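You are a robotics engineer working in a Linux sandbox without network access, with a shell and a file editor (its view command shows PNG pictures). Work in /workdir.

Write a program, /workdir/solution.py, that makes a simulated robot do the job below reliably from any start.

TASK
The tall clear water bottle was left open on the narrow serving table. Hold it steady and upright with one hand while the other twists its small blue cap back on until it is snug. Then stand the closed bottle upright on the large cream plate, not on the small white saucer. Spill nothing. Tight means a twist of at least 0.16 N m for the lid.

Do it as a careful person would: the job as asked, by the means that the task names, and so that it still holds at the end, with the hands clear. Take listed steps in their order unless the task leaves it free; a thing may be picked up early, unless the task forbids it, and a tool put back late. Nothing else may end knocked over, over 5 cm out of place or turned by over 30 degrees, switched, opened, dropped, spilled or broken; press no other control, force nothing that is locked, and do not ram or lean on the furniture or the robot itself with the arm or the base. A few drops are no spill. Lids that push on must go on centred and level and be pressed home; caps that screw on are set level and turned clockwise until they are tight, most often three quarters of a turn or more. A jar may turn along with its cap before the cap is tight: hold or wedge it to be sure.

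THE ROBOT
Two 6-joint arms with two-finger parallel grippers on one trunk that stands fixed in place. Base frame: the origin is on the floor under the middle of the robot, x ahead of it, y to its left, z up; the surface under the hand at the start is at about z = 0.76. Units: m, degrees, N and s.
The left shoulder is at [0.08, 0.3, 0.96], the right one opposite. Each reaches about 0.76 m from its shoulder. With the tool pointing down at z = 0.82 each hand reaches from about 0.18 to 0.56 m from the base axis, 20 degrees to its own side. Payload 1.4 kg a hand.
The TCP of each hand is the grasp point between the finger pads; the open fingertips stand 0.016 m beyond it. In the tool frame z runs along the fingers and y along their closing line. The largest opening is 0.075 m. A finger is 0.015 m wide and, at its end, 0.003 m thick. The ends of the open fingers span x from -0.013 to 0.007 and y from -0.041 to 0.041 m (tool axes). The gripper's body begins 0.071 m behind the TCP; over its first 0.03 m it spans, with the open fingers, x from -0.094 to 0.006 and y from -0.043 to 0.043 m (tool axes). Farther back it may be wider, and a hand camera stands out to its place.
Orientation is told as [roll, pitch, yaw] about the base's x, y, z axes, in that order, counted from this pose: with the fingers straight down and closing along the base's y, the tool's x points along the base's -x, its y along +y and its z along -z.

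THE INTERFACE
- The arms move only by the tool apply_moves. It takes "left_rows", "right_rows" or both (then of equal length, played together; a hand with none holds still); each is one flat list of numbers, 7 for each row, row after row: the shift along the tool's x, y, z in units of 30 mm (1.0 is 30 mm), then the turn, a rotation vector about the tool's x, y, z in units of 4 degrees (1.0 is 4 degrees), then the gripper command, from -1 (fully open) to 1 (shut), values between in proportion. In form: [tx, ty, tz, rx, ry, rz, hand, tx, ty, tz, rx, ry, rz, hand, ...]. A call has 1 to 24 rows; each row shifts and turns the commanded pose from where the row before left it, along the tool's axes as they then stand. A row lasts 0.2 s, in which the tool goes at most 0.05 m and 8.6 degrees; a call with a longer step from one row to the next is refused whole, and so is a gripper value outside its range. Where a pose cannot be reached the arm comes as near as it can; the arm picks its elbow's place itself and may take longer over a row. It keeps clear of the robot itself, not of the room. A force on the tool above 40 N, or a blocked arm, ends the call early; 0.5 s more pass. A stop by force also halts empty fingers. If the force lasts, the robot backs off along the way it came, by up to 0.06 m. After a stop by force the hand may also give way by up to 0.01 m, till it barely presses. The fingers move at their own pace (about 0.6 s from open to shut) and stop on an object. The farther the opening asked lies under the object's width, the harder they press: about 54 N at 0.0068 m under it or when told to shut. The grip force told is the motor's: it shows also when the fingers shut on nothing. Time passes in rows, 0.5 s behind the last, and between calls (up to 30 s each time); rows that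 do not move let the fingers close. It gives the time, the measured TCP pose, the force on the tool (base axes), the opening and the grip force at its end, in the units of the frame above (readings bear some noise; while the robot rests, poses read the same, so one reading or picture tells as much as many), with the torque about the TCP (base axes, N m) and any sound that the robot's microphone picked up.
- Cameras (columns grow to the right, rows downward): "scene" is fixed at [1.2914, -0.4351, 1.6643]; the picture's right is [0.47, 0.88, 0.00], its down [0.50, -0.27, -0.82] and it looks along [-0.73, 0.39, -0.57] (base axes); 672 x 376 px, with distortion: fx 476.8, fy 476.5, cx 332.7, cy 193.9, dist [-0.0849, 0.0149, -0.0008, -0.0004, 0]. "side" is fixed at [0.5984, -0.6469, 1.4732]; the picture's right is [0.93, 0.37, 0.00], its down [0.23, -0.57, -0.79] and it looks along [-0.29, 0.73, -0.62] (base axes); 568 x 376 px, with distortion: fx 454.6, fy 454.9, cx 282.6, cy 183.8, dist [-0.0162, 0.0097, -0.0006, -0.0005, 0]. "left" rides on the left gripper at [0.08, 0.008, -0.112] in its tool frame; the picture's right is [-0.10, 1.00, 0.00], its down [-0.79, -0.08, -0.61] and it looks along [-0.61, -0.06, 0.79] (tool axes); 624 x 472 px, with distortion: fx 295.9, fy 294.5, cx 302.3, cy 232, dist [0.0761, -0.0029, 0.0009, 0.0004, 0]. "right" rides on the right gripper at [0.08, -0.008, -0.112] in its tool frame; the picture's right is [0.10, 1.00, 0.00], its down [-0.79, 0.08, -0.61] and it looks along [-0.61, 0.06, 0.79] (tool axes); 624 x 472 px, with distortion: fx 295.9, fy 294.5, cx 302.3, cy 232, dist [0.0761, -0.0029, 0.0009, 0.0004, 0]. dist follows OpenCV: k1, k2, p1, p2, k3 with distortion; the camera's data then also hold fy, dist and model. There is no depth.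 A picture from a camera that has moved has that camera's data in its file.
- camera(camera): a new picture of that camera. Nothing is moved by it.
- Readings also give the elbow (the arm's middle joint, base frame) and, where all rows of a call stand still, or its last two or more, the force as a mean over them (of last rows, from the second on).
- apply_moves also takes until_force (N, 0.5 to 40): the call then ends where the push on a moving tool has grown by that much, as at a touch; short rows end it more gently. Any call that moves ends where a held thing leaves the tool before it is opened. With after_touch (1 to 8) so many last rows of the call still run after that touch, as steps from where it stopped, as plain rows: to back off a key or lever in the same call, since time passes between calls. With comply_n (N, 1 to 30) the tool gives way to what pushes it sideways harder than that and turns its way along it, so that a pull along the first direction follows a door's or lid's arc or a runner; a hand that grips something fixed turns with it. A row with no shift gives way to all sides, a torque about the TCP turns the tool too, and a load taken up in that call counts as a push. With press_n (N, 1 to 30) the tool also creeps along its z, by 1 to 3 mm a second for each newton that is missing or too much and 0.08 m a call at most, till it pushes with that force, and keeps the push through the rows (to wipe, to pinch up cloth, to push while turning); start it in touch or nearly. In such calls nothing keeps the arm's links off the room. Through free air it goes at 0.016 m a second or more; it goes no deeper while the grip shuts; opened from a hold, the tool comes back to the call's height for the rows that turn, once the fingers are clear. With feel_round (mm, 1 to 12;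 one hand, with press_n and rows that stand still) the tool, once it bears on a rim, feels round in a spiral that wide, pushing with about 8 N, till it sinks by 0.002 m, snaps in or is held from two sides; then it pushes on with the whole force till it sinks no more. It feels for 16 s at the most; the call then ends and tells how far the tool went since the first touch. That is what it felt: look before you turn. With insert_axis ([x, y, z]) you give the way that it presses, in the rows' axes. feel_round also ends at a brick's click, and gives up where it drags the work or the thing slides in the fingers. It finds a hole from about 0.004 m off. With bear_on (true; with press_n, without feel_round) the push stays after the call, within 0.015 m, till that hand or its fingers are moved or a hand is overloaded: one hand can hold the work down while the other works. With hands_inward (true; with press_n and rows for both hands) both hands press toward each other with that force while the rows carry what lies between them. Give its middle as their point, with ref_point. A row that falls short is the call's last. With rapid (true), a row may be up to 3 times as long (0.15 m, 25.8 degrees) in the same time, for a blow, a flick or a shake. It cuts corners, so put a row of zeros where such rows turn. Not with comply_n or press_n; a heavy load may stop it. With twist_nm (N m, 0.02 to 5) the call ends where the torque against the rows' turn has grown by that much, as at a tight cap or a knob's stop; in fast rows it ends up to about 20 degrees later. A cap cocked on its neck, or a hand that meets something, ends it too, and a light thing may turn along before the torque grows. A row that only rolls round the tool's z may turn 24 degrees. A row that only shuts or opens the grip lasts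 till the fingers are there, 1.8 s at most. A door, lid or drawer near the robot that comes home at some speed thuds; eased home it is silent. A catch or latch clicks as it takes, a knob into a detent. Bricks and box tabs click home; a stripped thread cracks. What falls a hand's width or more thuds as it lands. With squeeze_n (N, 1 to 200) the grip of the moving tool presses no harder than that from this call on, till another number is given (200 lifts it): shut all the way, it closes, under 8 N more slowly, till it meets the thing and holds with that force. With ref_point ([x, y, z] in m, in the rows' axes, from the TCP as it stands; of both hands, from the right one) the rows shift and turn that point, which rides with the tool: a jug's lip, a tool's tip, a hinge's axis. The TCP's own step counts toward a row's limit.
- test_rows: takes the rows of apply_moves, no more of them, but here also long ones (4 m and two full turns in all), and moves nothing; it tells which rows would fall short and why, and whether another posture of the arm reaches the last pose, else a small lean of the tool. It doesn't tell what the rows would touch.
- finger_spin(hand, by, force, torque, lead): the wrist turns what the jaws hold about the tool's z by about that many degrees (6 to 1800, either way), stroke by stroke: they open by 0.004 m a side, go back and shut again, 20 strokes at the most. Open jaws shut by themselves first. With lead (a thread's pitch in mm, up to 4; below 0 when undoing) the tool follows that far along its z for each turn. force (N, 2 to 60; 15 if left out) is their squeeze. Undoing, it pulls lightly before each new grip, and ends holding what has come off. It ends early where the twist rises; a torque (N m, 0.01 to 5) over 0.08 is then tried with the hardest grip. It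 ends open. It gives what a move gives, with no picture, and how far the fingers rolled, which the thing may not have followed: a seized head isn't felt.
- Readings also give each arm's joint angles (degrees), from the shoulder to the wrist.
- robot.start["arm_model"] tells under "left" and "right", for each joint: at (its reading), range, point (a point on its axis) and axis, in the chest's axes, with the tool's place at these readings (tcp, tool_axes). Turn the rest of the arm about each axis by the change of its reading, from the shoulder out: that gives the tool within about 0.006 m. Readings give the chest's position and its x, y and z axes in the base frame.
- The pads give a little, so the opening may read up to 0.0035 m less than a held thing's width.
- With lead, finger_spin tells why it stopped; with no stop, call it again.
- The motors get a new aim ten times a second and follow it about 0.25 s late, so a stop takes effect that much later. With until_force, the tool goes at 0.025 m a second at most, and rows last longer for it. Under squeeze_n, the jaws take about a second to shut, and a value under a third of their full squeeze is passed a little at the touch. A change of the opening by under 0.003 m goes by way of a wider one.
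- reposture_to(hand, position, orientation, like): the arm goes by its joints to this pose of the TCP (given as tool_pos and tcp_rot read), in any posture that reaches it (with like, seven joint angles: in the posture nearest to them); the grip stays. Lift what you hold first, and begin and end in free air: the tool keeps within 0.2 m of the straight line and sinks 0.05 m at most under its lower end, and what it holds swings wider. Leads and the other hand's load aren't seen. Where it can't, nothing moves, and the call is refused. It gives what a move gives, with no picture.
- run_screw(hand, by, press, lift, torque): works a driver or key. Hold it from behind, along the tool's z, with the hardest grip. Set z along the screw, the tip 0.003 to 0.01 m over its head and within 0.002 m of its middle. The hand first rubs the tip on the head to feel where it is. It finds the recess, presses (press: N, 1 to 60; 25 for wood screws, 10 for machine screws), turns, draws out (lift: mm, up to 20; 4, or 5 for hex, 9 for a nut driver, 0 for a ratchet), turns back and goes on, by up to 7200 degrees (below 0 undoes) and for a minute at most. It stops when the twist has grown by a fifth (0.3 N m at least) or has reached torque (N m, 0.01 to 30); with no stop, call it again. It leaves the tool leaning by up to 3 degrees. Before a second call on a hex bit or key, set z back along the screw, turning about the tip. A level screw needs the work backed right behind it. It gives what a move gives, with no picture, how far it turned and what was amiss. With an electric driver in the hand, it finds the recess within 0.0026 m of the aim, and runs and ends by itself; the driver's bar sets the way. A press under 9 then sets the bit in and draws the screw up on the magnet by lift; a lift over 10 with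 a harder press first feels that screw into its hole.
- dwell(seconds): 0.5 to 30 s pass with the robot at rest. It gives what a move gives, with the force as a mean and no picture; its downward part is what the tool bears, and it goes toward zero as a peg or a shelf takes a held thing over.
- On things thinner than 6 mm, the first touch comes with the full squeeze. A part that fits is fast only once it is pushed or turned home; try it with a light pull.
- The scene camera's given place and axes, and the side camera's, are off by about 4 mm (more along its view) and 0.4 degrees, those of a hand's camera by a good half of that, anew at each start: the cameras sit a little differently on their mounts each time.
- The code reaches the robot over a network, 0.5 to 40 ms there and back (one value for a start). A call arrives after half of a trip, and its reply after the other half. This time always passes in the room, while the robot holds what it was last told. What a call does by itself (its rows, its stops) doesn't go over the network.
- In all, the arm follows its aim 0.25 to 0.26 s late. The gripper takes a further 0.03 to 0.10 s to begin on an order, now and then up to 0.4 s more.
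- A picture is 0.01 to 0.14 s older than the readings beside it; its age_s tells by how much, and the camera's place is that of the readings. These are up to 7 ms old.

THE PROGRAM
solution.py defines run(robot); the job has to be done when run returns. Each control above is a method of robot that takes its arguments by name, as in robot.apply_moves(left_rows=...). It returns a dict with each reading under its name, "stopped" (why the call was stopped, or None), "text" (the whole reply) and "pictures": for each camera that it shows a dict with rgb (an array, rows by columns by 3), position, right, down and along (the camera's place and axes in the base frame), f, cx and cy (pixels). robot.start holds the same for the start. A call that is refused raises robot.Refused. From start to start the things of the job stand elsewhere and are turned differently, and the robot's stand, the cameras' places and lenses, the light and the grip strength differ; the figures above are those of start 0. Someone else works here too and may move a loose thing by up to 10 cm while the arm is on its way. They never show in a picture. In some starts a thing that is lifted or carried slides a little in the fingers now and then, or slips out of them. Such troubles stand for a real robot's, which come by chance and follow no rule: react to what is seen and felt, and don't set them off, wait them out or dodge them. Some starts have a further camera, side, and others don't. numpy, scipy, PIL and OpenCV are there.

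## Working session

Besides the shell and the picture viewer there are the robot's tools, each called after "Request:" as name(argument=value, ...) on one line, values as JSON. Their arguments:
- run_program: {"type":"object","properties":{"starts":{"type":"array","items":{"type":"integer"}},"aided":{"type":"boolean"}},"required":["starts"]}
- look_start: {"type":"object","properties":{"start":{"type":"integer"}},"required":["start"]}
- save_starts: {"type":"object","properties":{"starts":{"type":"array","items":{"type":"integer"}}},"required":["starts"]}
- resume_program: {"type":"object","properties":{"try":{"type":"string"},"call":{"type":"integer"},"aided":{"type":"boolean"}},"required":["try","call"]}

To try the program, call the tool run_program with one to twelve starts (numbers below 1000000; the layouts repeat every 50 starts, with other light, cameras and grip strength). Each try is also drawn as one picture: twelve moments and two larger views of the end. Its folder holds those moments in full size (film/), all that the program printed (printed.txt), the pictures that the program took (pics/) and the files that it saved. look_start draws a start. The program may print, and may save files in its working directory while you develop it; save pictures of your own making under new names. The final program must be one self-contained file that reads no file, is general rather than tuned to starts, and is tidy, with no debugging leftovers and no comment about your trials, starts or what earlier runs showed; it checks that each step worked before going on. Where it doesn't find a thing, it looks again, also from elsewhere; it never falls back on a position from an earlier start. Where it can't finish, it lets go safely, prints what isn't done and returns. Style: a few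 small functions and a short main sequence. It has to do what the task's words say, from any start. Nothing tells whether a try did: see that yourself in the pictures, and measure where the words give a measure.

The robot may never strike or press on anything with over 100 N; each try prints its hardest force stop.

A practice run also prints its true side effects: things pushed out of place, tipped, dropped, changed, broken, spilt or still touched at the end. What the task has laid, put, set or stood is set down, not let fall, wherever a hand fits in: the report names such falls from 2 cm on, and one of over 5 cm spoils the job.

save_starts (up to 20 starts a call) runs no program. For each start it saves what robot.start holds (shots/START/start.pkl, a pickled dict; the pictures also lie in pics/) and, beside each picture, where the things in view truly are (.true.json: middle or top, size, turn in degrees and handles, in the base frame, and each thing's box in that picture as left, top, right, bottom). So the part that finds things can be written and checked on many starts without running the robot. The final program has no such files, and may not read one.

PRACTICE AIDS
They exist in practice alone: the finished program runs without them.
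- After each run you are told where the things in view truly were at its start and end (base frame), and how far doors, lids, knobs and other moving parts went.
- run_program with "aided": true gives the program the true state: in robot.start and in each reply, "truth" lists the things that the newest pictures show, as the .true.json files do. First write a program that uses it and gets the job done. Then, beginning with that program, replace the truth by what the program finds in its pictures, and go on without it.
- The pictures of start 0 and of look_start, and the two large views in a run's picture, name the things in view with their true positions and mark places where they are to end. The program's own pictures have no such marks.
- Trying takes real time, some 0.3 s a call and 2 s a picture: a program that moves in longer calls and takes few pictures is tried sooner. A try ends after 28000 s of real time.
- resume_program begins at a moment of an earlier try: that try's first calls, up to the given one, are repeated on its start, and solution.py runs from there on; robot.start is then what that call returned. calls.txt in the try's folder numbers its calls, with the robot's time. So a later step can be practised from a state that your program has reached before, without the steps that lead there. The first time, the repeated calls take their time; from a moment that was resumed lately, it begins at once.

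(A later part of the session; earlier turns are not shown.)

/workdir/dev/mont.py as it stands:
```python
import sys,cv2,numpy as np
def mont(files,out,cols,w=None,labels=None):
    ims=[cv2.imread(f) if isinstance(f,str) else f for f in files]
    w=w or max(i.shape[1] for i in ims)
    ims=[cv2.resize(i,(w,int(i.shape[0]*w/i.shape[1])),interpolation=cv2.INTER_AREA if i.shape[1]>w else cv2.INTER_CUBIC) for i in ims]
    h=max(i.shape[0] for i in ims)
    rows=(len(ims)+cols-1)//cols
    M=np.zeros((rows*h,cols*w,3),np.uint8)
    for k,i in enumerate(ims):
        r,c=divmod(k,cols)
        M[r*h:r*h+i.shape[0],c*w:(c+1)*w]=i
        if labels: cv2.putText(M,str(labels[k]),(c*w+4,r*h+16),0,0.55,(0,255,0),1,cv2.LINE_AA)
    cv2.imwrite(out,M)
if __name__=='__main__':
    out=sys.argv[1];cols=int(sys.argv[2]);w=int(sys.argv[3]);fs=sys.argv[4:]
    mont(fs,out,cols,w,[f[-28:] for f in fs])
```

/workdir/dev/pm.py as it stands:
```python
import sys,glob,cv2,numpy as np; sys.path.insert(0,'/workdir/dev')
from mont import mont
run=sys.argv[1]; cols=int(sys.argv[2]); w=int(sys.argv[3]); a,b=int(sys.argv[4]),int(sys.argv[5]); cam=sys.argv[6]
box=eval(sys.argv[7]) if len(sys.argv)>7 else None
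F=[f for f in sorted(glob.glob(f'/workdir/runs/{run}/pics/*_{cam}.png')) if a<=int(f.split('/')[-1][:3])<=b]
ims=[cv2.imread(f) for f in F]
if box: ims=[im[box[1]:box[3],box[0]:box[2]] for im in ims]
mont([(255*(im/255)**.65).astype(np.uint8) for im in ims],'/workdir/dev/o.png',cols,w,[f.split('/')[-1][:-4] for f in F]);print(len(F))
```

```bash
cd /workdir/dev; cat p3_job.py
```

```text
# ---------------------------------------------------------------- finding

STATIONS = [("right", 45, 62), ("right", 10, 70), ("right", -25, 72), ("left", -45, 60), ("left", 0, 72),
            ("left", 45, 84), ("left", 90, 84), ("left", 20, 62), ("left", -25, 84),
            ("right", -45, 62), ("right", -10, 60), ("right", 25, 84)]


def park(arm, yaw=None, pitch=70):
    """Raise the hand above everything and draw it in; there its reading shows what it is commanded to."""
    if arm.aim[2] < 1.02:
        arm.move(arm.aim + 0.03 * UP, arm.aim_rot, speed=0.08)
        arm.move(at_height(arm.aim, 1.05), facing(yaw_of(arm.aim_rot), min(65, pitch_of(arm.aim_rot) + 25)))
    yaw = {"left": 0, "right": -45}[arm.name] if yaw is None else yaw
    arm.move(arm.polar(0.25, yaw, 1.08), facing(yaw, pitch), speed=0.24)
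    if np.linalg.norm(arm.aim - arm.pos) > 0.009 or np.linalg.norm(angles(arm.aim_rot @ arm.rot.T)) > 2:
        note('RESYNC',arm.name,mm(arm.aim-arm.pos),show=True) #D
        arm.aim, arm.aim_rot = arm.pos, arm.rot
        arm.move(arm.goal)


def survey(arms, things):
    """Look over the table with the given arms, from one station after another, until the things are found."""
    views = fixed_views(arms[0].robot)
    stations = [(arm, yaw, pitch) for name, yaw, pitch in STATIONS for arm in arms if arm.name == name]
    for count, (arm, yaw, pitch) in enumerate(stations, 1):
        park(arm, yaw, pitch)
        views.append(arm.look())
        if count >= 2 * len(arms) + 1:
            places = [locate(views, thing) for thing in things]
            if all(place is not None for place in places):
                for arm in arms:
                    park(arm)
                return places
    raise Trouble("not everything was found on the table")


def table_spots(bottle, cap, plate):
    """Free places that must be on the table, since they lie between things that stand on it."""
    shares = np.linspace(0, 1, 16)
    ends = [plate + 0.06 * heading(yaw) for yaw in range(0, 360, 45)]
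    spots = [(1 - a) * (bottle + b * (cap - bottle)) + a * end for a in shares for b in shares[:12:2] for end in ends]
    return [spot for spot in np.unique(np.round(spots, 2), axis=0) if apart(spot, plate) > 0.16]


def best_spot(spots, cost, allowed=lambda spot: True):
    spot = next((spot for spot in sorted(spots, key=cost) if allowed(spot)), None)
    if spot is None:
        raise Trouble("no free place is within reach")
    return spot


# ---------------------------------------------------------------- the bottle

GRIP_HEIGHT, GRIP_PITCH, STAND_OFF = 0.089, 17, 0.11
BOTTLE_HEIGHT, BOTTLE_WEIGHT, PLATE_FLOOR = 0.213, 4.4, TABLE + 0.007


def side_yaws(arm, foot, back):
    """The headings, best first, for holding a bottle at this place with room before the trunk to come from so far back."""
    grip = at_height(foot, TABLE + GRIP_HEIGHT)
    for offset in (0, 15, -15, 30, -30, 45, -45, 60, -60):
        yaw = arm.bearing(foot) + arm.sense * offset
        way, rot = heading(yaw), facing(yaw, GRIP_PITCH)
        heel = grip - (back + 0.12) * way
        if apart(heel, arm.base) > 0.19 and (heel[0] > 0.215 or abs(heel[1]) > 0.3) and all(
                arm.reaches(p, rot) for p in (grip + 0.05 * UP + 0.015 * way, grip - back * way, grip - back * way + 0.04 * UP)):
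            yield yaw


def side_yaw(arm, foot, back):
    return next(side_yaws(arm, foot, back), None)


def side_grip(pose, yaw, back):
    """The tool pose that is square to the bottle and so far short of holding it."""
    tilt = Rotation.align_vectors(axis_of(pose), UP)[0].as_matrix()
    return pose[:3] + tilt @ (GRIP_HEIGHT * UP - back * heading(yaw)), tilt @ facing(yaw, GRIP_PITCH)


def holds_bottle(arm):
    """Whether the fingers are on the bottle's body, about where they first gripped it."""
    return arm.grip > 0 and 0.057 < arm.gap < 0.068 and arm.grip_height < arm.first_height + 0.02


def face_bottle(arm, foot):
    """Hold the hand high before the bottle, following it if it stands elsewhere. Returns its foot and the heading to it."""
    for _ in range(3):
        yaws = list(side_yaws(arm, foot, STAND_OFF))[:3]
        if not yaws:
            raise Trouble("the bottle is out of reach")
        yaw = yaws[arm.missed_grips % len(yaws)]
        arm.move(at_height(foot - 1.3 * STAND_OFF * heading(yaw), 1.02), facing(yaw, 55))
        seen = locate([arm.look()] + fixed_views(arm.robot), bottle_from_afar, near=foot)
        note('hover',arm.name,seen if seen is None else mm(seen-foot),SPY.tr(),show=bool(seen is not None and apart(seen,foot)>.045)) #D
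        if seen is None or apart(seen, foot) < 0.045:
            return foot, yaw
        foot = seen
    raise Trouble("the bottle is not where it was seen")


def take_bottle(arm, place):
    """Come down before the bottle and grip it from the side. Returns where it was seen from afar."""
    arm.fingers(-1)
    foot, yaw = face_bottle(arm, place)
    arm.missed_grips += 1
    arm.move(at_height(foot - 1.15 * STAND_OFF * heading(yaw), TABLE + GRIP_HEIGHT + 0.04), facing(yaw, GRIP_PITCH + 5))
    pose, score = fit(arm.look(), bottle_close, np.r_[foot, 0, 0], 0.05, 0.05, 0.045, 7, count=5000)
    note('first',score,mm(pose[:3]-foot),np.degrees(pose[3:]).round(1),SPY.tr()) #D
    close_in(arm, pose, score, yaw)
    arm.missed_grips = 0
    return foot


def close_in(arm, pose, score, yaw, room=STAND_OFF):
    """Close in on the seen bottle along a heading, steering by the hand's camera, and grip it."""
    foot=pose[:3] #D
    for back in np.minimum([0.085, 0.055, 0.055, 0.055], room):
        if score < 0.5:
            break
        arm.reach(*side_grip(pose, yaw, back), speed=0.08)
        before, (pose, score) = pose, fit(arm.look(), bottle_close, pose, 0.015, 0.02, 0.015, 4)
        note('close',score,mm(pose[:3]-foot),np.degrees(pose[3:]).round(1),SPY.tr()) #D
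        if back < 0.06 and score >= 0.5 and abs((pose - before)[:3] @ heading(yaw + 90)) < 0.002:
            arm.reach(*side_grip(pose, yaw, 0.03), speed=0.05)
            arm.reach(*side_grip(pose, yaw, 0), speed=0.05)
            note('before',SPY.tr()) #D
            arm.fingers(1, squeeze_n=40)
            arm.first_height = arm.grip_height = arm.pos[2] - TABLE
            note('grip',arm.gap*1e3,mm(arm.pos),SPY.tr()) #D
            if holds_bottle(arm):
                return
            break
    let_go(arm)
    raise Trouble("the bottle was not gripped")


def let_go(arm):
    """Stand the bottle if it hangs, open the hand and draw it back."""
    if arm.load:
        set_down(arm)
    arm.fingers(-1)
    arm.move(arm.aim - 0.075 * heading(yaw_of(arm.aim_rot)) + 0.005 * UP, arm.aim_rot, speed=0.06)


def watch_grip(arm):
    """See by its label whether the bottle has slid down in the fingers, and note how high it is held now."""
    if arm.gap < 0.057:
        return
    axis, slid = arm.rot @ facing(0, GRIP_PITCH)[2], arm.grip_height - arm.first_height
    label = arm.pos - 0.005 * arm.rot[:, 2] + (LABEL_TOP - GRIP_HEIGHT - 0.026 - min(slid, 0.02)) * axis
    pose, score = fit(arm.look(), bottle_held, np.r_[label, axis[:2] / axis[2]], 0.006, 0.014, 0.03, 8, count=1500)
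    seen = (arm.pos - pose[:3]) @ axis_of(pose) + LABEL_TOP - GRIP_HEIGHT
    note('watch',score,m1(seen),m1(slid),'true',m1(arm.pos[2]-arm.first_height-(truth('b')[2]-.1065)),show=bool(score>.58 and seen>slid+.008)) #D
    if score > 0.58 and seen > slid + 0.008:
        arm.grip_height = arm.first_height + seen


def carry(arm, spot, onto_plate=False):
    """Bring the held bottle to hang low over a spot, in short steps, watching the grip after each."""
    yaw = side_yaw(arm, spot, 0.075)
    if yaw is None:
        raise Trouble("the place for the bottle is out of reach")
    rot, weight, stop = turn((yaw - yaw_of(arm.goal_rot)) * UP) @ arm.goal_rot, BOTTLE_WEIGHT, None
    for _ in range(40):
        height, gap = TABLE + arm.grip_height + (0.04 if onto_plate else 0.025), arm.gap
        length, degrees, along = arm.arc(at_height(arm.goal, height), arm.goal_rot, at_height(spot, height), rot)
        hanging = arm.load and arm.goal[2] > height - 0.001
        if hanging and length < 0.001:
            return
        share = 1 / np.ceil(max(length / 0.045, degrees / 12)) if hanging else 0
        stop = arm.bear([along(0), along(share)] if stop else [along(share)], weight)
        note('carry',round(share,2),weight,mm(arm.pos-arm.goal),'lag',mm(arm.aim-arm.pos),arm.gap*1e3,SPY.tr()) #D
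        over_plate = onto_plate and apart(arm.pos, spot) < 0.14
        if arm.pos[2] > height + 0.022 or arm.gap < gap - 0.004:
            catch_slip(arm, *along(share / 2), on_rim=over_plate and apart(arm.pos, spot) > 0.04)
        elif not stop:
            weight = np.clip(weight + 40 * (height - 0.005 - arm.pos[2]), 3.8, 5.8)
            watch_grip(arm)
            if arm.grip_height > arm.first_height + 0.03 and not over_plate and can_regrip(arm, arm.goal):
                arm.slips += 1
                raise Trouble("the bottle has slid down in the hand")
    raise Trouble("the bottle did not get to its place")


def spot_on_plate(arm, plate):
    """The place nearest to the plate's middle at which the arm can stand the bottle."""
    spots = [plate] + [plate + radius * heading(yaw) for radius in (0.012, 0.025) for yaw in range(0, 360, 45)]
    return best_spot(spots, lambda spot: apart(spot, plate), lambda spot: side_yaw(arm, spot, 0.075) is not None)


def can_regrip(arm, place):
    return arm.slips < 6 and side_yaw(arm, place, STAND_OFF) is not None


def catch_slip(arm, pos, rot, on_rim):
    """The bottle has slid down and stands near a pose. Give it up for a new grip, unless it is safer to keep hold."""
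    arm.slips += 1
    if arm.gap < 0.018:
        arm.bear([(arm.pos + 0.02 * UP, arm.rot)], 0)
    else:
        unload(arm, at_height(pos, arm.pos[2] - 0.005), rot)
    arm.grip_height = arm.pos[2] - TABLE
    note('SLID',mm(arm.grip_height-arm.first_height),arm.gap*1e3,SPY.tr(),show=True) #D
    if arm.gap < 0.018 or (not on_rim and can_regrip(arm, pos)):
        raise Trouble("the bottle slipped in the hand")


def unload(arm, pos, rot):
    """Go down to a pose, and lower still until the bottle stands and no longer pulls the hand down."""
    for _ in range(4):
        if not arm.bear([(pos, rot)], 0) and arm.pos[2] > pos[2]:
            return
        pos = at_height(pos, min(pos[2], arm.pos[2] - 0.005))


def set_down(arm, level=TABLE):
    """Stand the bottle on what is under it."""
    unload(arm, at_height(arm.goal, level + arm.grip_height - 0.003), arm.goal_rot)
    arm.grip_height = arm.pos[2] - level
    note('set down',mm(arm.pos-arm.goal),mm(arm.grip_height-arm.first_height),arm.gap*1e3,SPY.tr()) #D


# ---------------------------------------------------------------- the cap

PINCH, FINGERTIP = np.array([-0.002, 0, 0.008]), np.array([0.007, 0, 0.016])
SEAT_DEPTH, RING_DEPTH, OVER_BOTTLE, TIGHT = 0.0065, 0.014, 0.27, 0.42


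def steepest(arm, point, flattest=42):
    """The steepest pitch at which the hand reaches a point."""
    return next((pitch for pitch in range(90, flattest, -4) if arm.reaches(point, facing(arm.bearing(point), pitch), 2)), flattest)


def pinch(foot, rot, clearance):
    """Where the tool is when its pads are beside a cap and its tips so far above the cap's lower rim."""
    return at_height(foot - rot @ PINCH, foot[2] + clearance - (rot @ FINGERTIP)[2])


def holds_cap(arm):
    """Whether the cap is between the fingers at all."""
    return arm.grip > 0 and 0.008 < arm.gap < 0.04


def holds_cap_well(arm):
    return arm.grip > 0 and 0.028 < arm.gap < 0.036


def find_cap(arm, guess, window):
    """The foot of the lying cap. As it lies level on the table, it also tells how the arm misreads height and slant."""
    pose, score = fit(arm.look(), cap_lying, np.r_[guess, 0, 0], window, window, min(window, 0.04), 6, int(1500 + 70000 * window))
    note('cap',score,mm(pose[:3]-guess),np.degrees(pose[3:]).round(1),round(pitch_of(arm.rot)),SPY.tr()) #D
    if score < 0.62:
        raise Trouble("the cap is not where it was seen")
    arm.table, arm.slant = pose[2], pose[3:] @ heading(arm.bearing(pose))[:2]
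    return pose[:3]


def point_at_cap(arm, foot, distance, bottle):
    """Point the hand at the cap from a distance, at the steepest pitch that also serves over the bottle."""
    yaw, beyond = arm.bearing(foot), bottle + 0.015 * heading(arm.bearing(bottle))
    points = foot + 0.015 * (UP + heading(yaw)), foot + 0.06 * UP, at_height(beyond, foot[2] + OVER_BOTTLE - 0.003)
    arm.pitch = min(steepest(arm, point) for point in points)
    rot = facing(yaw, arm.pitch)
    arm.move(foot - distance * rot[:, 2], rot)


def seek_cap(arm, place, bottle):
    """Look for the cap at its place, then short of it and beyond it. Returns its foot."""
    arm.fingers(-1)
    for ahead in (0, -0.08, 0.06):
        guess = place + ahead * heading(arm.bearing(place))
        point_at_cap(arm, guess, 0.14, bottle)
        with suppress(Trouble):
            return find_cap(arm, guess, 0.08)
    raise Trouble("the cap is not found near its place")


def take_cap(arm, foot, bottle):
    """Come down on the cap, steering by the hand's camera; pinch it with the tips on the table and lift it."""
    point_at_cap(arm, foot, 0.08, bottle)
    note('cap hover',arm.pitch) #D
    foot, rot = find_cap(arm, foot, 0.04), arm.goal_rot
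    for clearance in (0.027, 0.016, 0.016, 0.016):
        arm.reach(pinch(foot, rot, clearance), speed=0.1)
        before, foot = foot, find_cap(arm, foot, 0.02)
        if clearance < 0.02 and np.linalg.norm(foot - before) < 0.005:
            break
    arm.reach(pinch(foot, rot, 0.003), speed=0.04)
    arm.fingers(-0.05)
    z0=arm.pos #D
    arm.glide(arm.aim - 0.013 * rot[2, 2] ** 2 * UP, arm.aim_rot, speed=0.02)
    z1=arm.pos #D
    note('cap low',mm(arm.pos-pinch(foot, rot, 0)),SPY.tr()) #D
    arm.picked_at = arm.aim, arm.aim_rot
    arm.fingers(1, squeeze_n=35)
    note('cap grip',arm.pitch,arm.gap*1e3,m1((z0-pinch(foot,rot,0))[2]),m1((z1-z0)[2]),m1((arm.pos-z1)[2]),SPY.tr()) #D
    if not holds_cap_well(arm):
        arm.fingers(-1)
    arm.move(arm.goal + 0.04 * UP, speed=0.06)
    if not holds_cap_well(arm):
        raise Trouble("the cap was not gripped well")


def put_cap_back(arm):
    """Lay the held cap down where it was picked up."""
    pos, rot = arm.picked_at
    if np.linalg.norm(arm.aim - pos) > 0.08:
        arm.move(at_height(arm.aim, arm.table + OVER_BOTTLE), arm.aim_rot, speed=0.08)
        arm.move(at_height(pos, arm.table + OVER_BOTTLE), rot)
    arm.reach(pos + 0.04 * UP, rot)
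    arm.move(pos, speed=0.03)
    note('put back',SPY.tr(),show=True) #D
    arm.fingers(-1)


def find_cap_in_hand(arm, view):
    """The middle of the held cap's lower rim, in the tool's axes."""
    guess = arm.pos - pinch(np.zeros(3), arm.rot, 0.004)
    pose, score = fit(view, cap_held, np.r_[guess, 0, 0], 0.004, 0.006, 0.007)
< truncated lines 321-396 >
...im + axes @ [0.002, 0.001] + 0.004 * UP, 0, [], []
    while len(misses) < 12 and holds_cap_well(arm):
        height = land(arm, aim, rim)
        cap = arm.pos + arm.rot @ held
        if arm.pos[2] < rim - 0.004:
            note('SEATED after',len(misses),'want',m1(want),SPY.tr(),show=True) #D
            return find_mouth(arm.look(), neck_capped, cap + SEAT_DEPTH * UP, 0.004, 0.004)
        pose, score = fit(arm.look(), cap_on_rim, np.r_[cap, 0, 0], 0.004, 0.006, 0.007, 9, count=1500)
        note('rest',score,'off',fmt(np.degrees(pose[3:])@axes[:2],1),'true',m1((truth('c')-truth('b'))@axes),'moved',m1(pose[:3]-cap),SPY.tr()) #D
        if score < 0.45:
            raise Trouble("the cap is not seen on the mouth")
        held, rim = arm.rot.T @ (pose[:3] - arm.pos), arm.pos[2]
        misses.append(np.degrees(pose[3:]) / 1000 @ axes[:2] - [RING_DEPTH * arm.slant, 0])
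        shifts.append(next_shift(misses, shifts))
        note('shift',m1(shifts[-1])) #D
        aim = at_height(aim + axes @ shifts[-1], height)
        want=next_offset(misses) #D
    raise Trouble("the cap did not go onto the neck")


def on_cap(mouth, rot, deeper=0.0):
    """Where the tool pinches the seated cap: deep, but less so for a flat hand, which lies close over the other one."""
    return pinch(mouth, rot, -min(0.002 + 0.01 * rot[2, 2] ** 2 + deeper, 0.01))


def stroke_ends(arm, mouth, pitch, other_yaw):
    """The headings from and to which the hand can turn the cap, with the elbow well bent and clear of the other hand."""
    ends, least, most = [], other_yaw + min(60, 2 * (90 - pitch)), other_yaw + 115
    for step in (5, -5):
        yaw = middle = arm.bearing(mouth)
        while abs(yaw - middle) < 70 and (yaw < most if step > 0 else yaw > least) and arm.reaches(
                on_cap(mouth - 0.003 * UP, rot := facing(yaw + step, pitch)), rot, [3, 3, 8, 3, 3, 3]):
            yaw += step
        ends.append(yaw)
    return ends


def swing(arm, centre, degrees, sink=0.0, **options):
    """Turn the hand about the upright line through a point."""
    shares = np.linspace(0, 1, int(abs(degrees) / 6.5) + 2)[1:]
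    return arm.play([(centre + turn(s * degrees * UP) @ (arm.aim - centre) - s * sink * UP, turn(s * degrees * UP) @ arm.aim_rot)
                     for s in shares], **options)


def stroke(arm, mouth, end):
    """Turn the held cap clockwise up to a heading and let go of it. Returns the angle and the twist that stopped it."""
    begin = yaw_of(arm.rot)
    resisted = swing(arm, mouth, min(end - yaw_of(arm.aim_rot), 0), 0.002, twist_nm=0.22)
    ms=[arm.moment[2]] #D
    for _ in range(12 if resisted else 0):
        if arm.moment[2] < TIGHT and yaw_of(arm.aim_rot) > end - 5:
            swing(arm, mouth, -2)
            ms.append(arm.moment[2]) #D
    result = begin - yaw_of(arm.rot), arm.moment[2] if resisted else 0.0
    note('stroke',bool(resisted),result[0],fmt(ms,2),arm.gap*1e3,SPY.tr()) #D
    arm.glide(arm.pos, arm.rot)
    arm.fingers(-0.4)
    return result


def regrip(arm, mouth, yaw, pitch):
    """Turn the open hand back to a heading, above the other hand; centre it on the cap and pinch. Returns the mouth."""
    arm.glide(pinch(mouth, rot := facing(yaw_of(arm.rot), pitch), 0.004), rot, speed=0.06)
    swing(arm, mouth, yaw - yaw_of(rot))
    rot = facing(yaw, pitch)
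    for window in (0.018, 0.014, 0.008, 0.008):
        mouth = find_mouth(arm.look(), neck_capped, mouth, window, window)
        grip = on_cap(mouth, rot, arm.deeper)
        note('aside',m1((grip-arm.pos)@rot[:,1]),m1((grip-arm.pos)[2]),show=bool(abs((grip-arm.pos)@rot[:,1])>.008)) #D
        if np.linalg.norm(grip - arm.pos) < 0.002:
            break
        if abs((grip - arm.pos) @ rot[:, 1]) > 0.007:  # a fingertip would come down on the cap's top
            arm.reach(at_height(grip, arm.pos[2]), rot, speed=0.04)
        arm.reach(grip, rot, speed=0.04)
    z0=arm.pos #D
    arm.fingers(1, squeeze_n=35)
    note('pinch',pitch,arm.gap*1e3,m1(z0-grip),m1(arm.pos-z0),m1(arm.deeper),show=bool(arm.gap<.03)) #D
    if arm.gap < 0.03:  # only the very tips are on the cap, or they have missed it
        arm.deeper += 0.002
    if not holds_cap_well(arm):
        raise Trouble("the cap was not gripped again")
    return mouth + arm.pos - grip


# ---------------------------------------------------------------- the job

class Job:
    """The steps of the job, and what is known of its state."""

    def __init__(self, robot):
        self.robot, self.left, self.right = robot, Arm(robot, "left"), Arm(robot, "right")
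        self.left.sense = -1  # until the cap is tight, the left hand prefers headings that leave the right camera's view free
        self.cap = self.plate = self.spots = self.mouth = self.stood = None
        self.turned, self.placings, self.cap_tried, self.tight, self.done = 0.0, 0, False, False, False

    def next_step(self):
        if self.stood is not None:
            return self.check_plate
        if not holds_bottle(self.left):
            return self.hold_bottle
        if self.tight:
            return self.stand_on_plate
        if self.mouth is not None:
            return self.tighten_cap
        return self.put_cap_on if holds_cap(self.right) else self.fetch_cap

    def work_spot(self, bottle, allowed=lambda spot: True):
        """The place for the bottle at which the right hand turns best and still has room to pick up the cap."""
        left, right = self.left, self.right

        def room(spot):
            return (spot - right.base) @ heading(right.bearing(self.cap) + 90)

        def cost(spot):
            return (max(apart(spot, right.base), 0.36) + 0.1 * abs(apart(spot, left.base) - 0.5)
                    + 3 * max(0.14 - room(spot), 0) + 0.04 * (spot is not bottle))

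        handy = [spot for spot in self.spots if 0.37 < apart(spot, left.base) < 0.64]
        return best_spot(handy + [bottle], cost, lambda spot: room(spot) > 0.1 and allowed(spot)
                         and (spot is bottle or side_yaw(left, spot, STAND_OFF) is not None))

    def look_round(self):
        """Find the things that the job still needs. Returns the bottle's place."""
        arms = [self.right, self.left]
        for arm in arms:
            park(arm)
        if self.mouth is not None or holds_cap(self.right):
            bottle, self.plate = survey(arms, [bottle_from_afar, plate_lying])
        else:
            bottle, self.cap, self.plate = survey(arms, [bottle_from_afar, cap_lying, plate_lying])
            self.spots = table_spots(bottle, self.cap, self.plate)
        note('survey',mm((bottle-truth('b'))[:2]),mm((self.cap-truth('c'))[:2]),mm((self.plate-truth('p'))[:2])) #D
        return bottle

    def hold_bottle(self):
        """Get the bottle into the left hand; the right hand first passes it along if it stands out of reach."""
        left, right = self.left, self.right
        if left.grip > 0:
            bottle = at_height(left.goal, TABLE)
            if self.tight and apart(bottle, self.plate) < 0.04:
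                return self.release()
            let_go(left)
        else:
            bottle = self.look_round()
        if side_yaw(left, bottle, STAND_OFF) is None and not holds_cap(right):
            park(left)
            spot = self.work_spot(bottle, lambda spot: spot is not bottle and side_yaw(right, spot, 0.075) is not None)
            bottle = take_bottle(right, bottle)
            try:
                carry(right, spot + at_height(right.goal - bottle, 0))
            finally:
                let_go(right)
            park(right)
            bottle = spot
        take_bottle(left, bottle)

    def fetch_cap(self):
        """Bring the bottle to where it is out of the right hand's way and pick up the cap."""
        left, right, bottle = self.left, self.right, at_height(self.left.goal, TABLE)
        if self.cap_tried:
            self.cap, self.cap_tried = survey([right], [cap_lying])[0], False
        spot = self.work_spot(bottle)
        if apart(spot, bottle) > 0.015:
            carry(left, spot)
            return set_down(left)
        self.cap_tried = True
        foot = seek_cap(right, self.cap, bottle)
        if apart(foot, self.cap) > 0.04:
            self.cap, self.cap_tried = at_height(foot, TABLE), False
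            note('cap elsewhere',mm((self.cap-truth('c'))[:2]),show=True) #D
            return park(right)
        take_cap(right, foot, bottle)

    def put_cap_on(self):
        """Lift the cap straight up, bring it across to the bottle and seat it."""
        right = self.right
        above = at_height(right.aim, right.table + OVER_BOTTLE)
        right.move(above, facing(right.bearing(above), min(right.pitch, steepest(right, above, 26))))
        self.mouth, self.turned = seat_cap(right, find_neck(right, self.left.pos)), 0.0

    def tighten_cap(self):
        """Turn the seated cap stroke by stroke until the wrist feels that it is tight."""
        right, left_yaw = self.right, yaw_of(self.left.rot)
        ends = {pitch: stroke_ends(right, self.mouth, pitch, left_yaw) for pitch in range(90, 41, -6)}
        pitch = max(ends, key=lambda pitch: min(ends[pitch][0] - ends[pitch][1], 110) * (90 + pitch))
        note('ranges',pitch,np.round(ends[pitch]),left_yaw) #D
        if holds_cap(right):
            self.turned += stroke(right, self.mouth, stroke_ends(right, self.mouth, right.pitch, left_yaw)[1])[0]
        else:
            rot = facing(right.bearing(self.mouth), pitch)
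            right.reach(pinch(self.mouth, rot, 0.04), rot)
            self.mouth = find_mouth(view := right.look(), neck_capped, self.mouth, 0.02, 0.015)
            if cap_side(view, self.mouth) < 0:
                self.mouth = None
                raise Trouble("the cap has come off the neck")
        while self.turned < 720:
            self.mouth = regrip(right, self.mouth, ends[pitch][0], pitch)
            angle, twist = stroke(right, self.mouth, ends[pitch][1])
            self.turned += max(angle, 10)
            if twist >= TIGHT and self.turned > 170:
                print(f"The cap is tight after {self.turned:.0f} degrees, with {twist:.2f} N m at the wrist.")
                self.tight, self.left.sense = True, 1
                return park(right)
        raise Trouble("the cap does not get tight")

    def follow_plate(self, *hand_views):
        """Look past the arms with the fixed cameras and mend the plate's place. Tells whether it is seen."""
        views = fixed_views(self.robot)
        for view in views:
            view.ignore(np.r_[self.left.skeleton(), self.right.skeleton()], 0.04)
        plate = locate([*views, *hand_views], plate_lying, self.plate, hidden=0.5)
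        note('plate',plate if plate is None else mm((plate-truth('p'))[:2]),mm((truth('b')-truth('p'))[:2]),SPY.tr(),show=bool(plate is None or apart(plate,truth('p'))>.025)) #D
        if plate is not None:
            self.plate = plate if apart(plate, self.plate) > 0.04 else (plate + self.plate) / 2
        return plate is not None

    def stand_on_plate(self):
        """Carry the bottle until it is seen to hang over the middle of the plate, and set it down."""
        left = self.left
        for _ in range(4):
            self.follow_plate()
            spot = spot_on_plate(left, self.plate)
            if apart(left.goal, spot) < 0.015:
                break
            carry(left, spot, onto_plate=True)
        set_down(left, PLATE_FLOOR)
        self.release()

    def release(self):
        """Let go of the bottle on the plate and see that it stays standing; take it again if it is far from the middle."""
        left = self.left
        height = PLATE_FLOOR + left.first_height
        foot = at_height(left.pos, height - GRIP_HEIGHT)
        let_go(left)
        left.move(at_height(left.goal, height + 0.01))
        pose, score = fit(left.look(), bottle_close, np.r_[foot, 0, 0], 0.025, 0.04, 0.025, 7, count=5000)
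        note('end',score,np.degrees(pose[3:]).round(1),mm((truth('b')-truth('p'))[:2]),SPY.tr()) #D
        if score < 0.5:
            raise Trouble("the bottle is not seen standing on the plate")
        self.stood, self.placings, yaw = at_height(pose, TABLE), self.placings + 1, yaw_of(left.goal_rot)
        room = next((back for back in (0.085, 0.055, 0.045, 0.035) if left.reaches(*side_grip(pose, yaw, back), 0)), None)
        if room and self.placings < 3 and apart(pose, spot_on_plate(left, self.plate)) > 0.025:
            note('RECENTRE',mm((pose[:3]-self.plate)[:2]),SPY.tr(),show=True) #D
            close_in(left, pose, score, yaw, room)
            self.stood = None

    def check_plate(self):
        """With the hands clear, look from one place after another to see that the plate is still under the bottle."""
        left, views = self.left, []
        for aside, pitch in ((0, 78), (0, 88), (-20, 84), (20, 66)):
            park(left, left.bearing(self.stood) + aside, pitch)
            views.append(left.look())
            if self.follow_plate(*views):
                break
        else:
            raise Trouble("the plate is not seen")
        bottle, self.stood = self.stood, None
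        note('check',mm((self.plate-truth('p'))[:2]),mm((bottle-truth('b'))[:2]),mm((bottle-self.plate)[:2])) #D
        if apart(bottle, self.plate) > 0.06:
            raise Trouble("the plate is not under the bottle")
        self.done = True

    def back_off(self):
        """After a step has failed, put down what hangs in the hands and bring the right hand clear."""
        left, right = self.left, self.right
        if left.load:
            let_go(left)
            park(left)
        if self.mouth is not None and not self.tight:
            right.fingers(-0.4)
        if holds_cap(right):
            put_cap_back(right)
            self.cap_tried = False
        park(right)

    def leave(self):
        """Let go of whatever is still held and bring both hands clear."""
        if self.left.grip > 0:
            let_go(self.left)
        park(self.left)
        if holds_cap(self.right):
            attempt(lambda: put_cap_back(self.right))
        park(self.right)


def attempt(step):
    """Run a step and tell whether it worked."""
    try:
        step()
    except Exception as trouble:
        print("Trouble:", trouble)
        if not isinstance(trouble,Trouble): traceback.print_exc(file=sys.stdout) #D
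        note('TROUBLE',trouble,SPY.tr()) #D
        return False
    return True


def run(robot):
    job, troubles = Job(robot), 0
    for _ in range(60):
        if not attempt(job.next_step()):
            troubles += 1
            attempt(job.back_off)
        if job.done or troubles == 16:
            break
    attempt(job.leave)
    fixed_views(robot);note('time',SPY.last['time']) #D
    if job.done:
        print("Done: the closed bottle stands on the plate.")
    else:
        print("Not done: standing the bottle on the plate" + ("." if job.tight else ", and tightening its cap."))
```

```bash
cd /workdir/dev; sed -n 315,400p p3_job.py
```

```text
def find_cap_in_hand(arm, view):
    """The middle of the held cap's lower rim, in the tool's axes."""
    guess = arm.pos - pinch(np.zeros(3), arm.rot, 0.004)
    pose, score = fit(view, cap_held, np.r_[guess, 0, 0], 0.004, 0.006, 0.007)
    note('in hand',score,m1(pose[:3]-guess),SPY.tr()) #D
    if score < 0.4 or not holds_cap_well(arm):
        raise Trouble("the cap slipped in the hand")
    return arm.rot.T @ (pose[:3] - arm.pos)


def find_mouth(view, thing, guess, sideways, up):
    pose, score = fit(view, thing, np.r_[guess, 0, 0], sideways, sideways, up, count=int(600 + 100000 * sideways))
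    note(thing.__name__,score,m1(pose[:3]-guess)) #D
    if score < 0.5:
        raise Trouble("the bottle's neck is not where it should be")
    return pose[:3]


def find_neck(arm, bottle):
    """Hold the cap high over the bottle, at one place after another, until the neck is in view. Returns the mouth."""
    rot, guess = facing(yaw := arm.bearing(bottle), arm.pitch), at_height(bottle, arm.table + BOTTLE_HEIGHT)
    for shift in [0] + [0.035 * heading(yaw + angle) for angle in (0, -90, 90, 180)]:
        arm.move(at_height(bottle - rot @ PINCH + shift, arm.table + OVER_BOTTLE), rot)
        pose, score = fit(arm.look(), neck_open, np.r_[guess, 0, 0], 0.04, 0.04, 0.016, count=5000)
        note('neck',score,m1(pose[:3]-guess),mm(arm.pos-arm.goal),SPY.tr(),show=bool(score<.7)) #D
        if score > 0.55:
            return pose[:3]
    raise Trouble("the bottle's neck is not found")


def hover(arm, mouth):
    """Bring the cap down to just over the mouth. Returns where it is held and the pose to command for landing."""
    held = find_cap_in_hand(arm, arm.look())
    for height, window in ((0.028, 0.012), (0.014, 0.006)):
        arm.reach(mouth - arm.goal_rot @ held + height * UP, speed=0.06)
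        view = arm.look()
        held, mouth = find_cap_in_hand(arm, view), find_mouth(view, neck_open, mouth, window, 0.7 * window)
    return held, arm.aim + mouth - arm.pos - arm.rot @ held


def land(arm, aim, rim):
    """Come down at a place until the cap is borne, always from the same side so that friction errs alike.
    Returns the height to aim at the next time."""
    top, stalls = aim + 0.012 * UP, 0
    corners = [arm.aim, at_height(arm.aim, top[2]), top + 0.01 * heading(arm.bearing(aim) + 135), top, aim]
    arm.play([(pos, arm.aim_rot) for a, b in zip(corners, corners[1:]) for pos in np.linspace(a, b, 4)[1:]])
    for _ in range(11):
        height = arm.pos[2]
        arm.glide(arm.aim - 0.004 * UP, arm.aim_rot, speed=0.025)
        stalls = stalls + 1 if height - arm.pos[2] < 0.0015 else 0
        if arm.pos[2] < rim - 2 * SEAT_DEPTH:
            break
        if stalls >= (1 if arm.pos[2] < rim + 0.002 else 2):  # above the known rim, a single stall may be friction
            return arm.aim[2] + 0.004 * (stalls + 1)
    raise Trouble("the cap was lowered and met nothing")


def next_offset(misses):
    """Given the seen offsets (ahead, aside) from the mouth at which the cap stayed on the rim, the likeliest one to fit."""
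    grid = np.mgrid[-4:4.1:0.25, -3:3.1:0.25].reshape(2, -1).T / 1000

    def fits(offsets):
        return np.exp(-(np.linalg.norm(grid[:, None] - offsets, axis=2) / 0.0011) ** 4)

    odds = (4 + (((grid - [0.0007, 0]) / [0.0012, 0.0007]) ** 2).sum(1)) ** -3 * np.prod(1 - 0.9 * fits(misses), axis=1)
    return grid[np.argmax(fits(grid) @ odds)]


def next_shift(misses, shifts):
    """How far to shift the cap next: less where the shifts so far changed the seen offset by more than their length."""
    shifts, prior = np.reshape(shifts, (-1, 2)), 0.005 ** 2
    gain = (prior + (shifts * np.diff(misses, axis=0)).sum(0)) / (prior + (shifts ** 2).sum(0))
    return np.clip((next_offset(misses) - misses[-1]) / np.clip(gain, 1, 2.5), -0.007, 0.007)


def seat_cap(arm, mouth):
    """Set the cap down on the mouth again and again, mending its place, until it sinks in. Returns the mouth."""
    held, aim = hover(arm, mouth)
    axes = turn(yaw_of(arm.goal_rot) * UP)[:, :2]
    aim, rim, misses, shifts = aim + axes @ [0.002, 0.001] + 0.004 * UP, 0, [], []
    while len(misses) < 12 and holds_cap_well(arm):
        height = land(arm, aim, rim)
        cap = arm.pos + arm.rot @ held
        if arm.pos[2] < rim - 0.004:
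```

```bash
cd /workdir/dev; python pm.py 106_start11024 4 480 87 125 right; echo ok
```

```text
10
ok
```

```bash
cd /workdir/dev; wc -l p*.py; cat p0*.py p1*.py
```

```text
   57 p0_head.py
  141 p1_arm.py
  217 p2_see.py
  706 p3_job.py
  365 p3_old.py
    8 pm.py
 1494 total
"""Screw the cap onto the open water bottle, then stand the bottle on the large plate."""
from contextlib import suppress
from functools import lru_cache

import cv2
import numpy as np
from scipy.optimize import least_squares
from scipy.spatial.transform import Rotation

UP = np.array([0.0, 0.0, 1.0])
TOOL_DOWN = np.diag([-1.0, 1.0, -1.0])
TABLE = 0.76
JOINT_STIFFNESS = np.array([80, 80, 80, 10, 10, 10])


class Trouble(Exception):
    """A step that did not work."""


# ---------------------------------------------------------------- geometry

def unit(v):
    return v / (np.linalg.norm(v, axis=-1, keepdims=True) + 1e-12)


def turn(degrees):
    return Rotation.from_rotvec(np.radians(degrees)).as_matrix()


def angles(matrix):
    return np.degrees(Rotation.from_matrix(matrix).as_rotvec())


def facing(yaw, pitch):
    """Tool axes with the fingers heading along yaw and pointing pitch degrees below level."""
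    return turn(yaw * UP) @ turn([0, pitch - 90, 0]) @ TOOL_DOWN


def yaw_of(rot):
    return float(np.degrees(np.arctan2(-rot[0, 1], rot[1, 1])))


def pitch_of(rot):
    return float(np.degrees(np.arctan2(-rot[2, 2], -rot[2, 0])))


def heading(yaw):
    return turn(yaw * UP)[:, 0]


def at_height(p, z):
    return np.array([p[0], p[1], z])


def apart(a, b):
    return float(np.hypot(a[0] - b[0], a[1] - b[1]))


# ---------------------------------------------------------------- moving

class Arm:
    """One arm: keeps track of its commanded pose and commands only what its joints can reach."""

    def __init__(self, robot, name):
        self.robot, self.name, self.grip, self.load = robot, name, -1.0, 0.0
        self.first_height, self.grip_height, self.slips, self.missed_grips, self.sense = 0.0, 0.0, 0, 0, 1
        self.pitch, self.picked_at, self.table, self.slant, self.deeper = 90, None, TABLE, 0.0, 0.0
        model, chest = robot.start["arm_model"][name], np.array(robot.start["chest position"])
        joints = [i for i, axis in enumerate(model["axis"]) if any(axis)]
        self.zero, limits, points, axes = (np.array(model[key], float)[joints] for key in ("at", "range", "point", "axis"))
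        self.limits = np.array([limits[:, 0] + [3, 3, 36, 3, 3, 3], limits[:, 1] - 3])
        self.points, self.axes = points + chest, unit(axes)
        self.tcp_zero = model["tcp"] + chest
        self.rot_zero = Rotation.from_matrix(np.transpose(model["tool_axes"])).as_matrix()
        self.base = at_height(self.points[0], 0)
        self.read(robot.start)
        self.aim, self.aim_rot = self.goal, self.goal_rot = self.pos, self.rot

    def read(self, reply):
        self.pos = np.array(reply[self.name + "_tool_pos"])
        self.rot = Rotation.from_euler("xyz", reply[self.name + "_tcp_rot"], degrees=True).as_matrix() @ TOOL_DOWN
        self.gap = reply[self.name + "_finger_gap"]
        self.force, self.moment = np.array(reply[self.name + "_wrist_force"]), np.array(reply[self.name + "_moment"])

    def bearing(self, p):
        return float(np.degrees(np.arctan2(p[1] - self.base[1], p[0] - self.base[0])))

    def polar(self, radius, yaw, z):
        return self.base + radius * heading(yaw) + z * UP

    def links(self, joints):
        """The places of the joints and of the tool, the joints' axes and the tool's axes at these joint angles."""
        rot, shift, points, axes = np.eye(3), np.zeros(3), [], []
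        for point, axis, step in zip(self.points, self.axes, turn(self.axes * (joints - self.zero)[:, None])):
            points.append(rot @ point + shift)
            axes.append(rot @ axis)
            rot, shift = rot @ step, shift + rot @ (point - step @ point)
        return np.array(points + [rot @ self.tcp_zero + shift]), axes, rot @ self.rot_zero

    def chain(self, joints):
        """Tool position, tool axes and Jacobian at these joint angles."""
        points, axes, rot = self.links(joints)
        return points[-1], rot, np.c_[np.cross(axes, points[-1] - points[:-1]), axes].T

    def skeleton(self):
        """Points along the arm as it stands."""
        points = self.links(self.posture(self.pos, self.rot)[0])[0]
        return np.linspace(points[:-1], points[1:], 10).reshape(-1, 3)

    def posture(self, pos, rot):
        """The joint angles that come nearest to a pose, and by how much (m) they miss it."""
        weights = np.array([1, 1, 1, 0.3, 0.3, 0.3])

        def miss(joints):
            reached, reached_rot, _ = self.chain(joints)
            return weights * np.r_[reached - pos, np.radians(angles(reached_rot @ rot.T))]

        swing = self.zero[0] + self.axes[0, 2] * (self.bearing(pos) - self.bearing(self.tcp_zero))
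        fit = least_squares(miss, np.clip([swing, 35, 105, 0, 90, 0], *self.limits), bounds=self.limits, max_nfev=30,
                            jac=lambda joints: np.radians(weights[:, None] * self.chain(joints)[2]), gtol=1e-10)
        return fit.x, np.linalg.norm(fit.fun)

    def reaches(self, pos, rot, spare=4):
        joints, miss = self.posture(pos, rot)
        return miss < 0.001 and (np.abs(self.limits - joints) > spare).all()

    def play(self, poses, **options):
        """Command a list of poses, one a row. Returns why the robot stopped early, or None."""
        for first in range(0, len(poses), 24):
            rows, aim, aim_rot = [], self.aim, self.aim_rot
            for pos, rot in poses[first:first + 24]:
                pos, rot, _ = self.chain(self.posture(pos, rot)[0])
                rows += [*(aim_rot.T @ (pos - aim) / 0.03), *(angles(aim_rot.T @ rot) / 4), self.grip]
                aim, aim_rot = pos, rot
            reply = self.robot.apply_moves(**{self.name + "_rows": [float(v) for v in rows]}, **options)
            self.read(reply)
            if "passed its limit" in reply["text"] and reply[self.name + "_joint angles"][3] < 48:
                self.limits[0, 2] = min(self.limits[0, 2] + 4, 50)  # with the elbow near straight, friction reads as force
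            if reply["stopped"] or "out of reach" in reply["text"]:
                self.aim, self.aim_rot = self.pos, self.rot
                return reply["stopped"]
            self.aim, self.aim_rot = aim, aim_rot
        return None

    def arc(self, pos, rot, to_pos, to_rot):
        """The way between two poses round the arm's base: its length, its turn and the pose at a share of it."""
        begin, end = (np.array([apart(p, self.base), self.bearing(p), p[2]]) for p in (pos, to_pos))
        swing = end[1] - begin[1]
        twist = angles(rot.T @ turn(-swing * UP) @ to_rot)
        return (np.linalg.norm((end - begin) * [1, np.radians(max(begin[0], end[0])), 1]),
                np.linalg.norm(rot @ twist + swing * UP),
                lambda share: (self.polar(*(begin + share * (end - begin))), turn(share * swing * UP) @ rot @ turn(share * twist)))

    def glide(self, pos, rot, speed=0.15, **options):
        """Ease the commanded pose to a new one."""
        length, degrees, along = self.arc(self.aim, self.aim_rot, pos, rot)
        count = int(1 + 1.5 * max(length / speed / 0.2, degrees / 7))
        t = np.arange(1, count + 1) / count
        return self.play([along(share) for share in t * t * (3 - 2 * t)], **options)

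    def braced(self, pos, rot, load):
        """What to command so that the soft joints, giving way under a load (N), bring the tool to a pose."""
        jacobian = self.chain(self.posture(pos, rot)[0])[2]
        sag = jacobian @ (jacobian[2] * load / JOINT_STIFFNESS)
        return pos + sag[:3], turn(np.degrees(sag[3:])) @ rot

    def bear(self, poses, load):
        """Go through poses with a load in the hand: pull a little harder than it needs, then leave a part of it to friction."""
        rows = [(self.aim, self.aim_rot)]
        for pos, rot in poses:
            length, _, along = self.arc(*rows[-1], *self.braced(pos, rot, 1.25 * load))
            rows += [along(share) for share in np.linspace(0, 1, int(length / 0.035) + 4)[1:]]
        self.goal, self.goal_rot, self.load = pos, rot, load
        return self.play(rows[1:] + [rows[-1], self.braced(pos, rot, 0.75 * load)])

    def move(self, pos, rot=None, **options):
        self.goal, self.goal_rot = pos, self.goal_rot if rot is None else rot
        if stop := self.glide(self.goal, self.goal_rot, **options):
            raise Trouble(stop)

    def reach(self, pos, rot=None, **options):
        """Go to a pose in free air and work off what friction has left of the way."""
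        self.move(pos, rot, **options)
        for _ in range(3):
            shift, twist = pos - self.pos, angles(self.goal_rot @ self.rot.T)
            if np.linalg.norm(shift) < 0.0012 and np.linalg.norm(twist) < 0.7:
                break
            self.glide(self.aim + 0.8 * shift, turn(0.7 * twist) @ self.aim_rot)
        if np.linalg.norm(pos - self.pos) > 0.012:
            raise Trouble(f"the {self.name} hand did not get to its place")

    def fingers(self, grip, **options):
        self.grip = grip
        self.play([(self.aim, self.aim_rot)], **options)

    def look(self):
        return View(self.robot.camera(camera=self.name)["pictures"][self.name])
```

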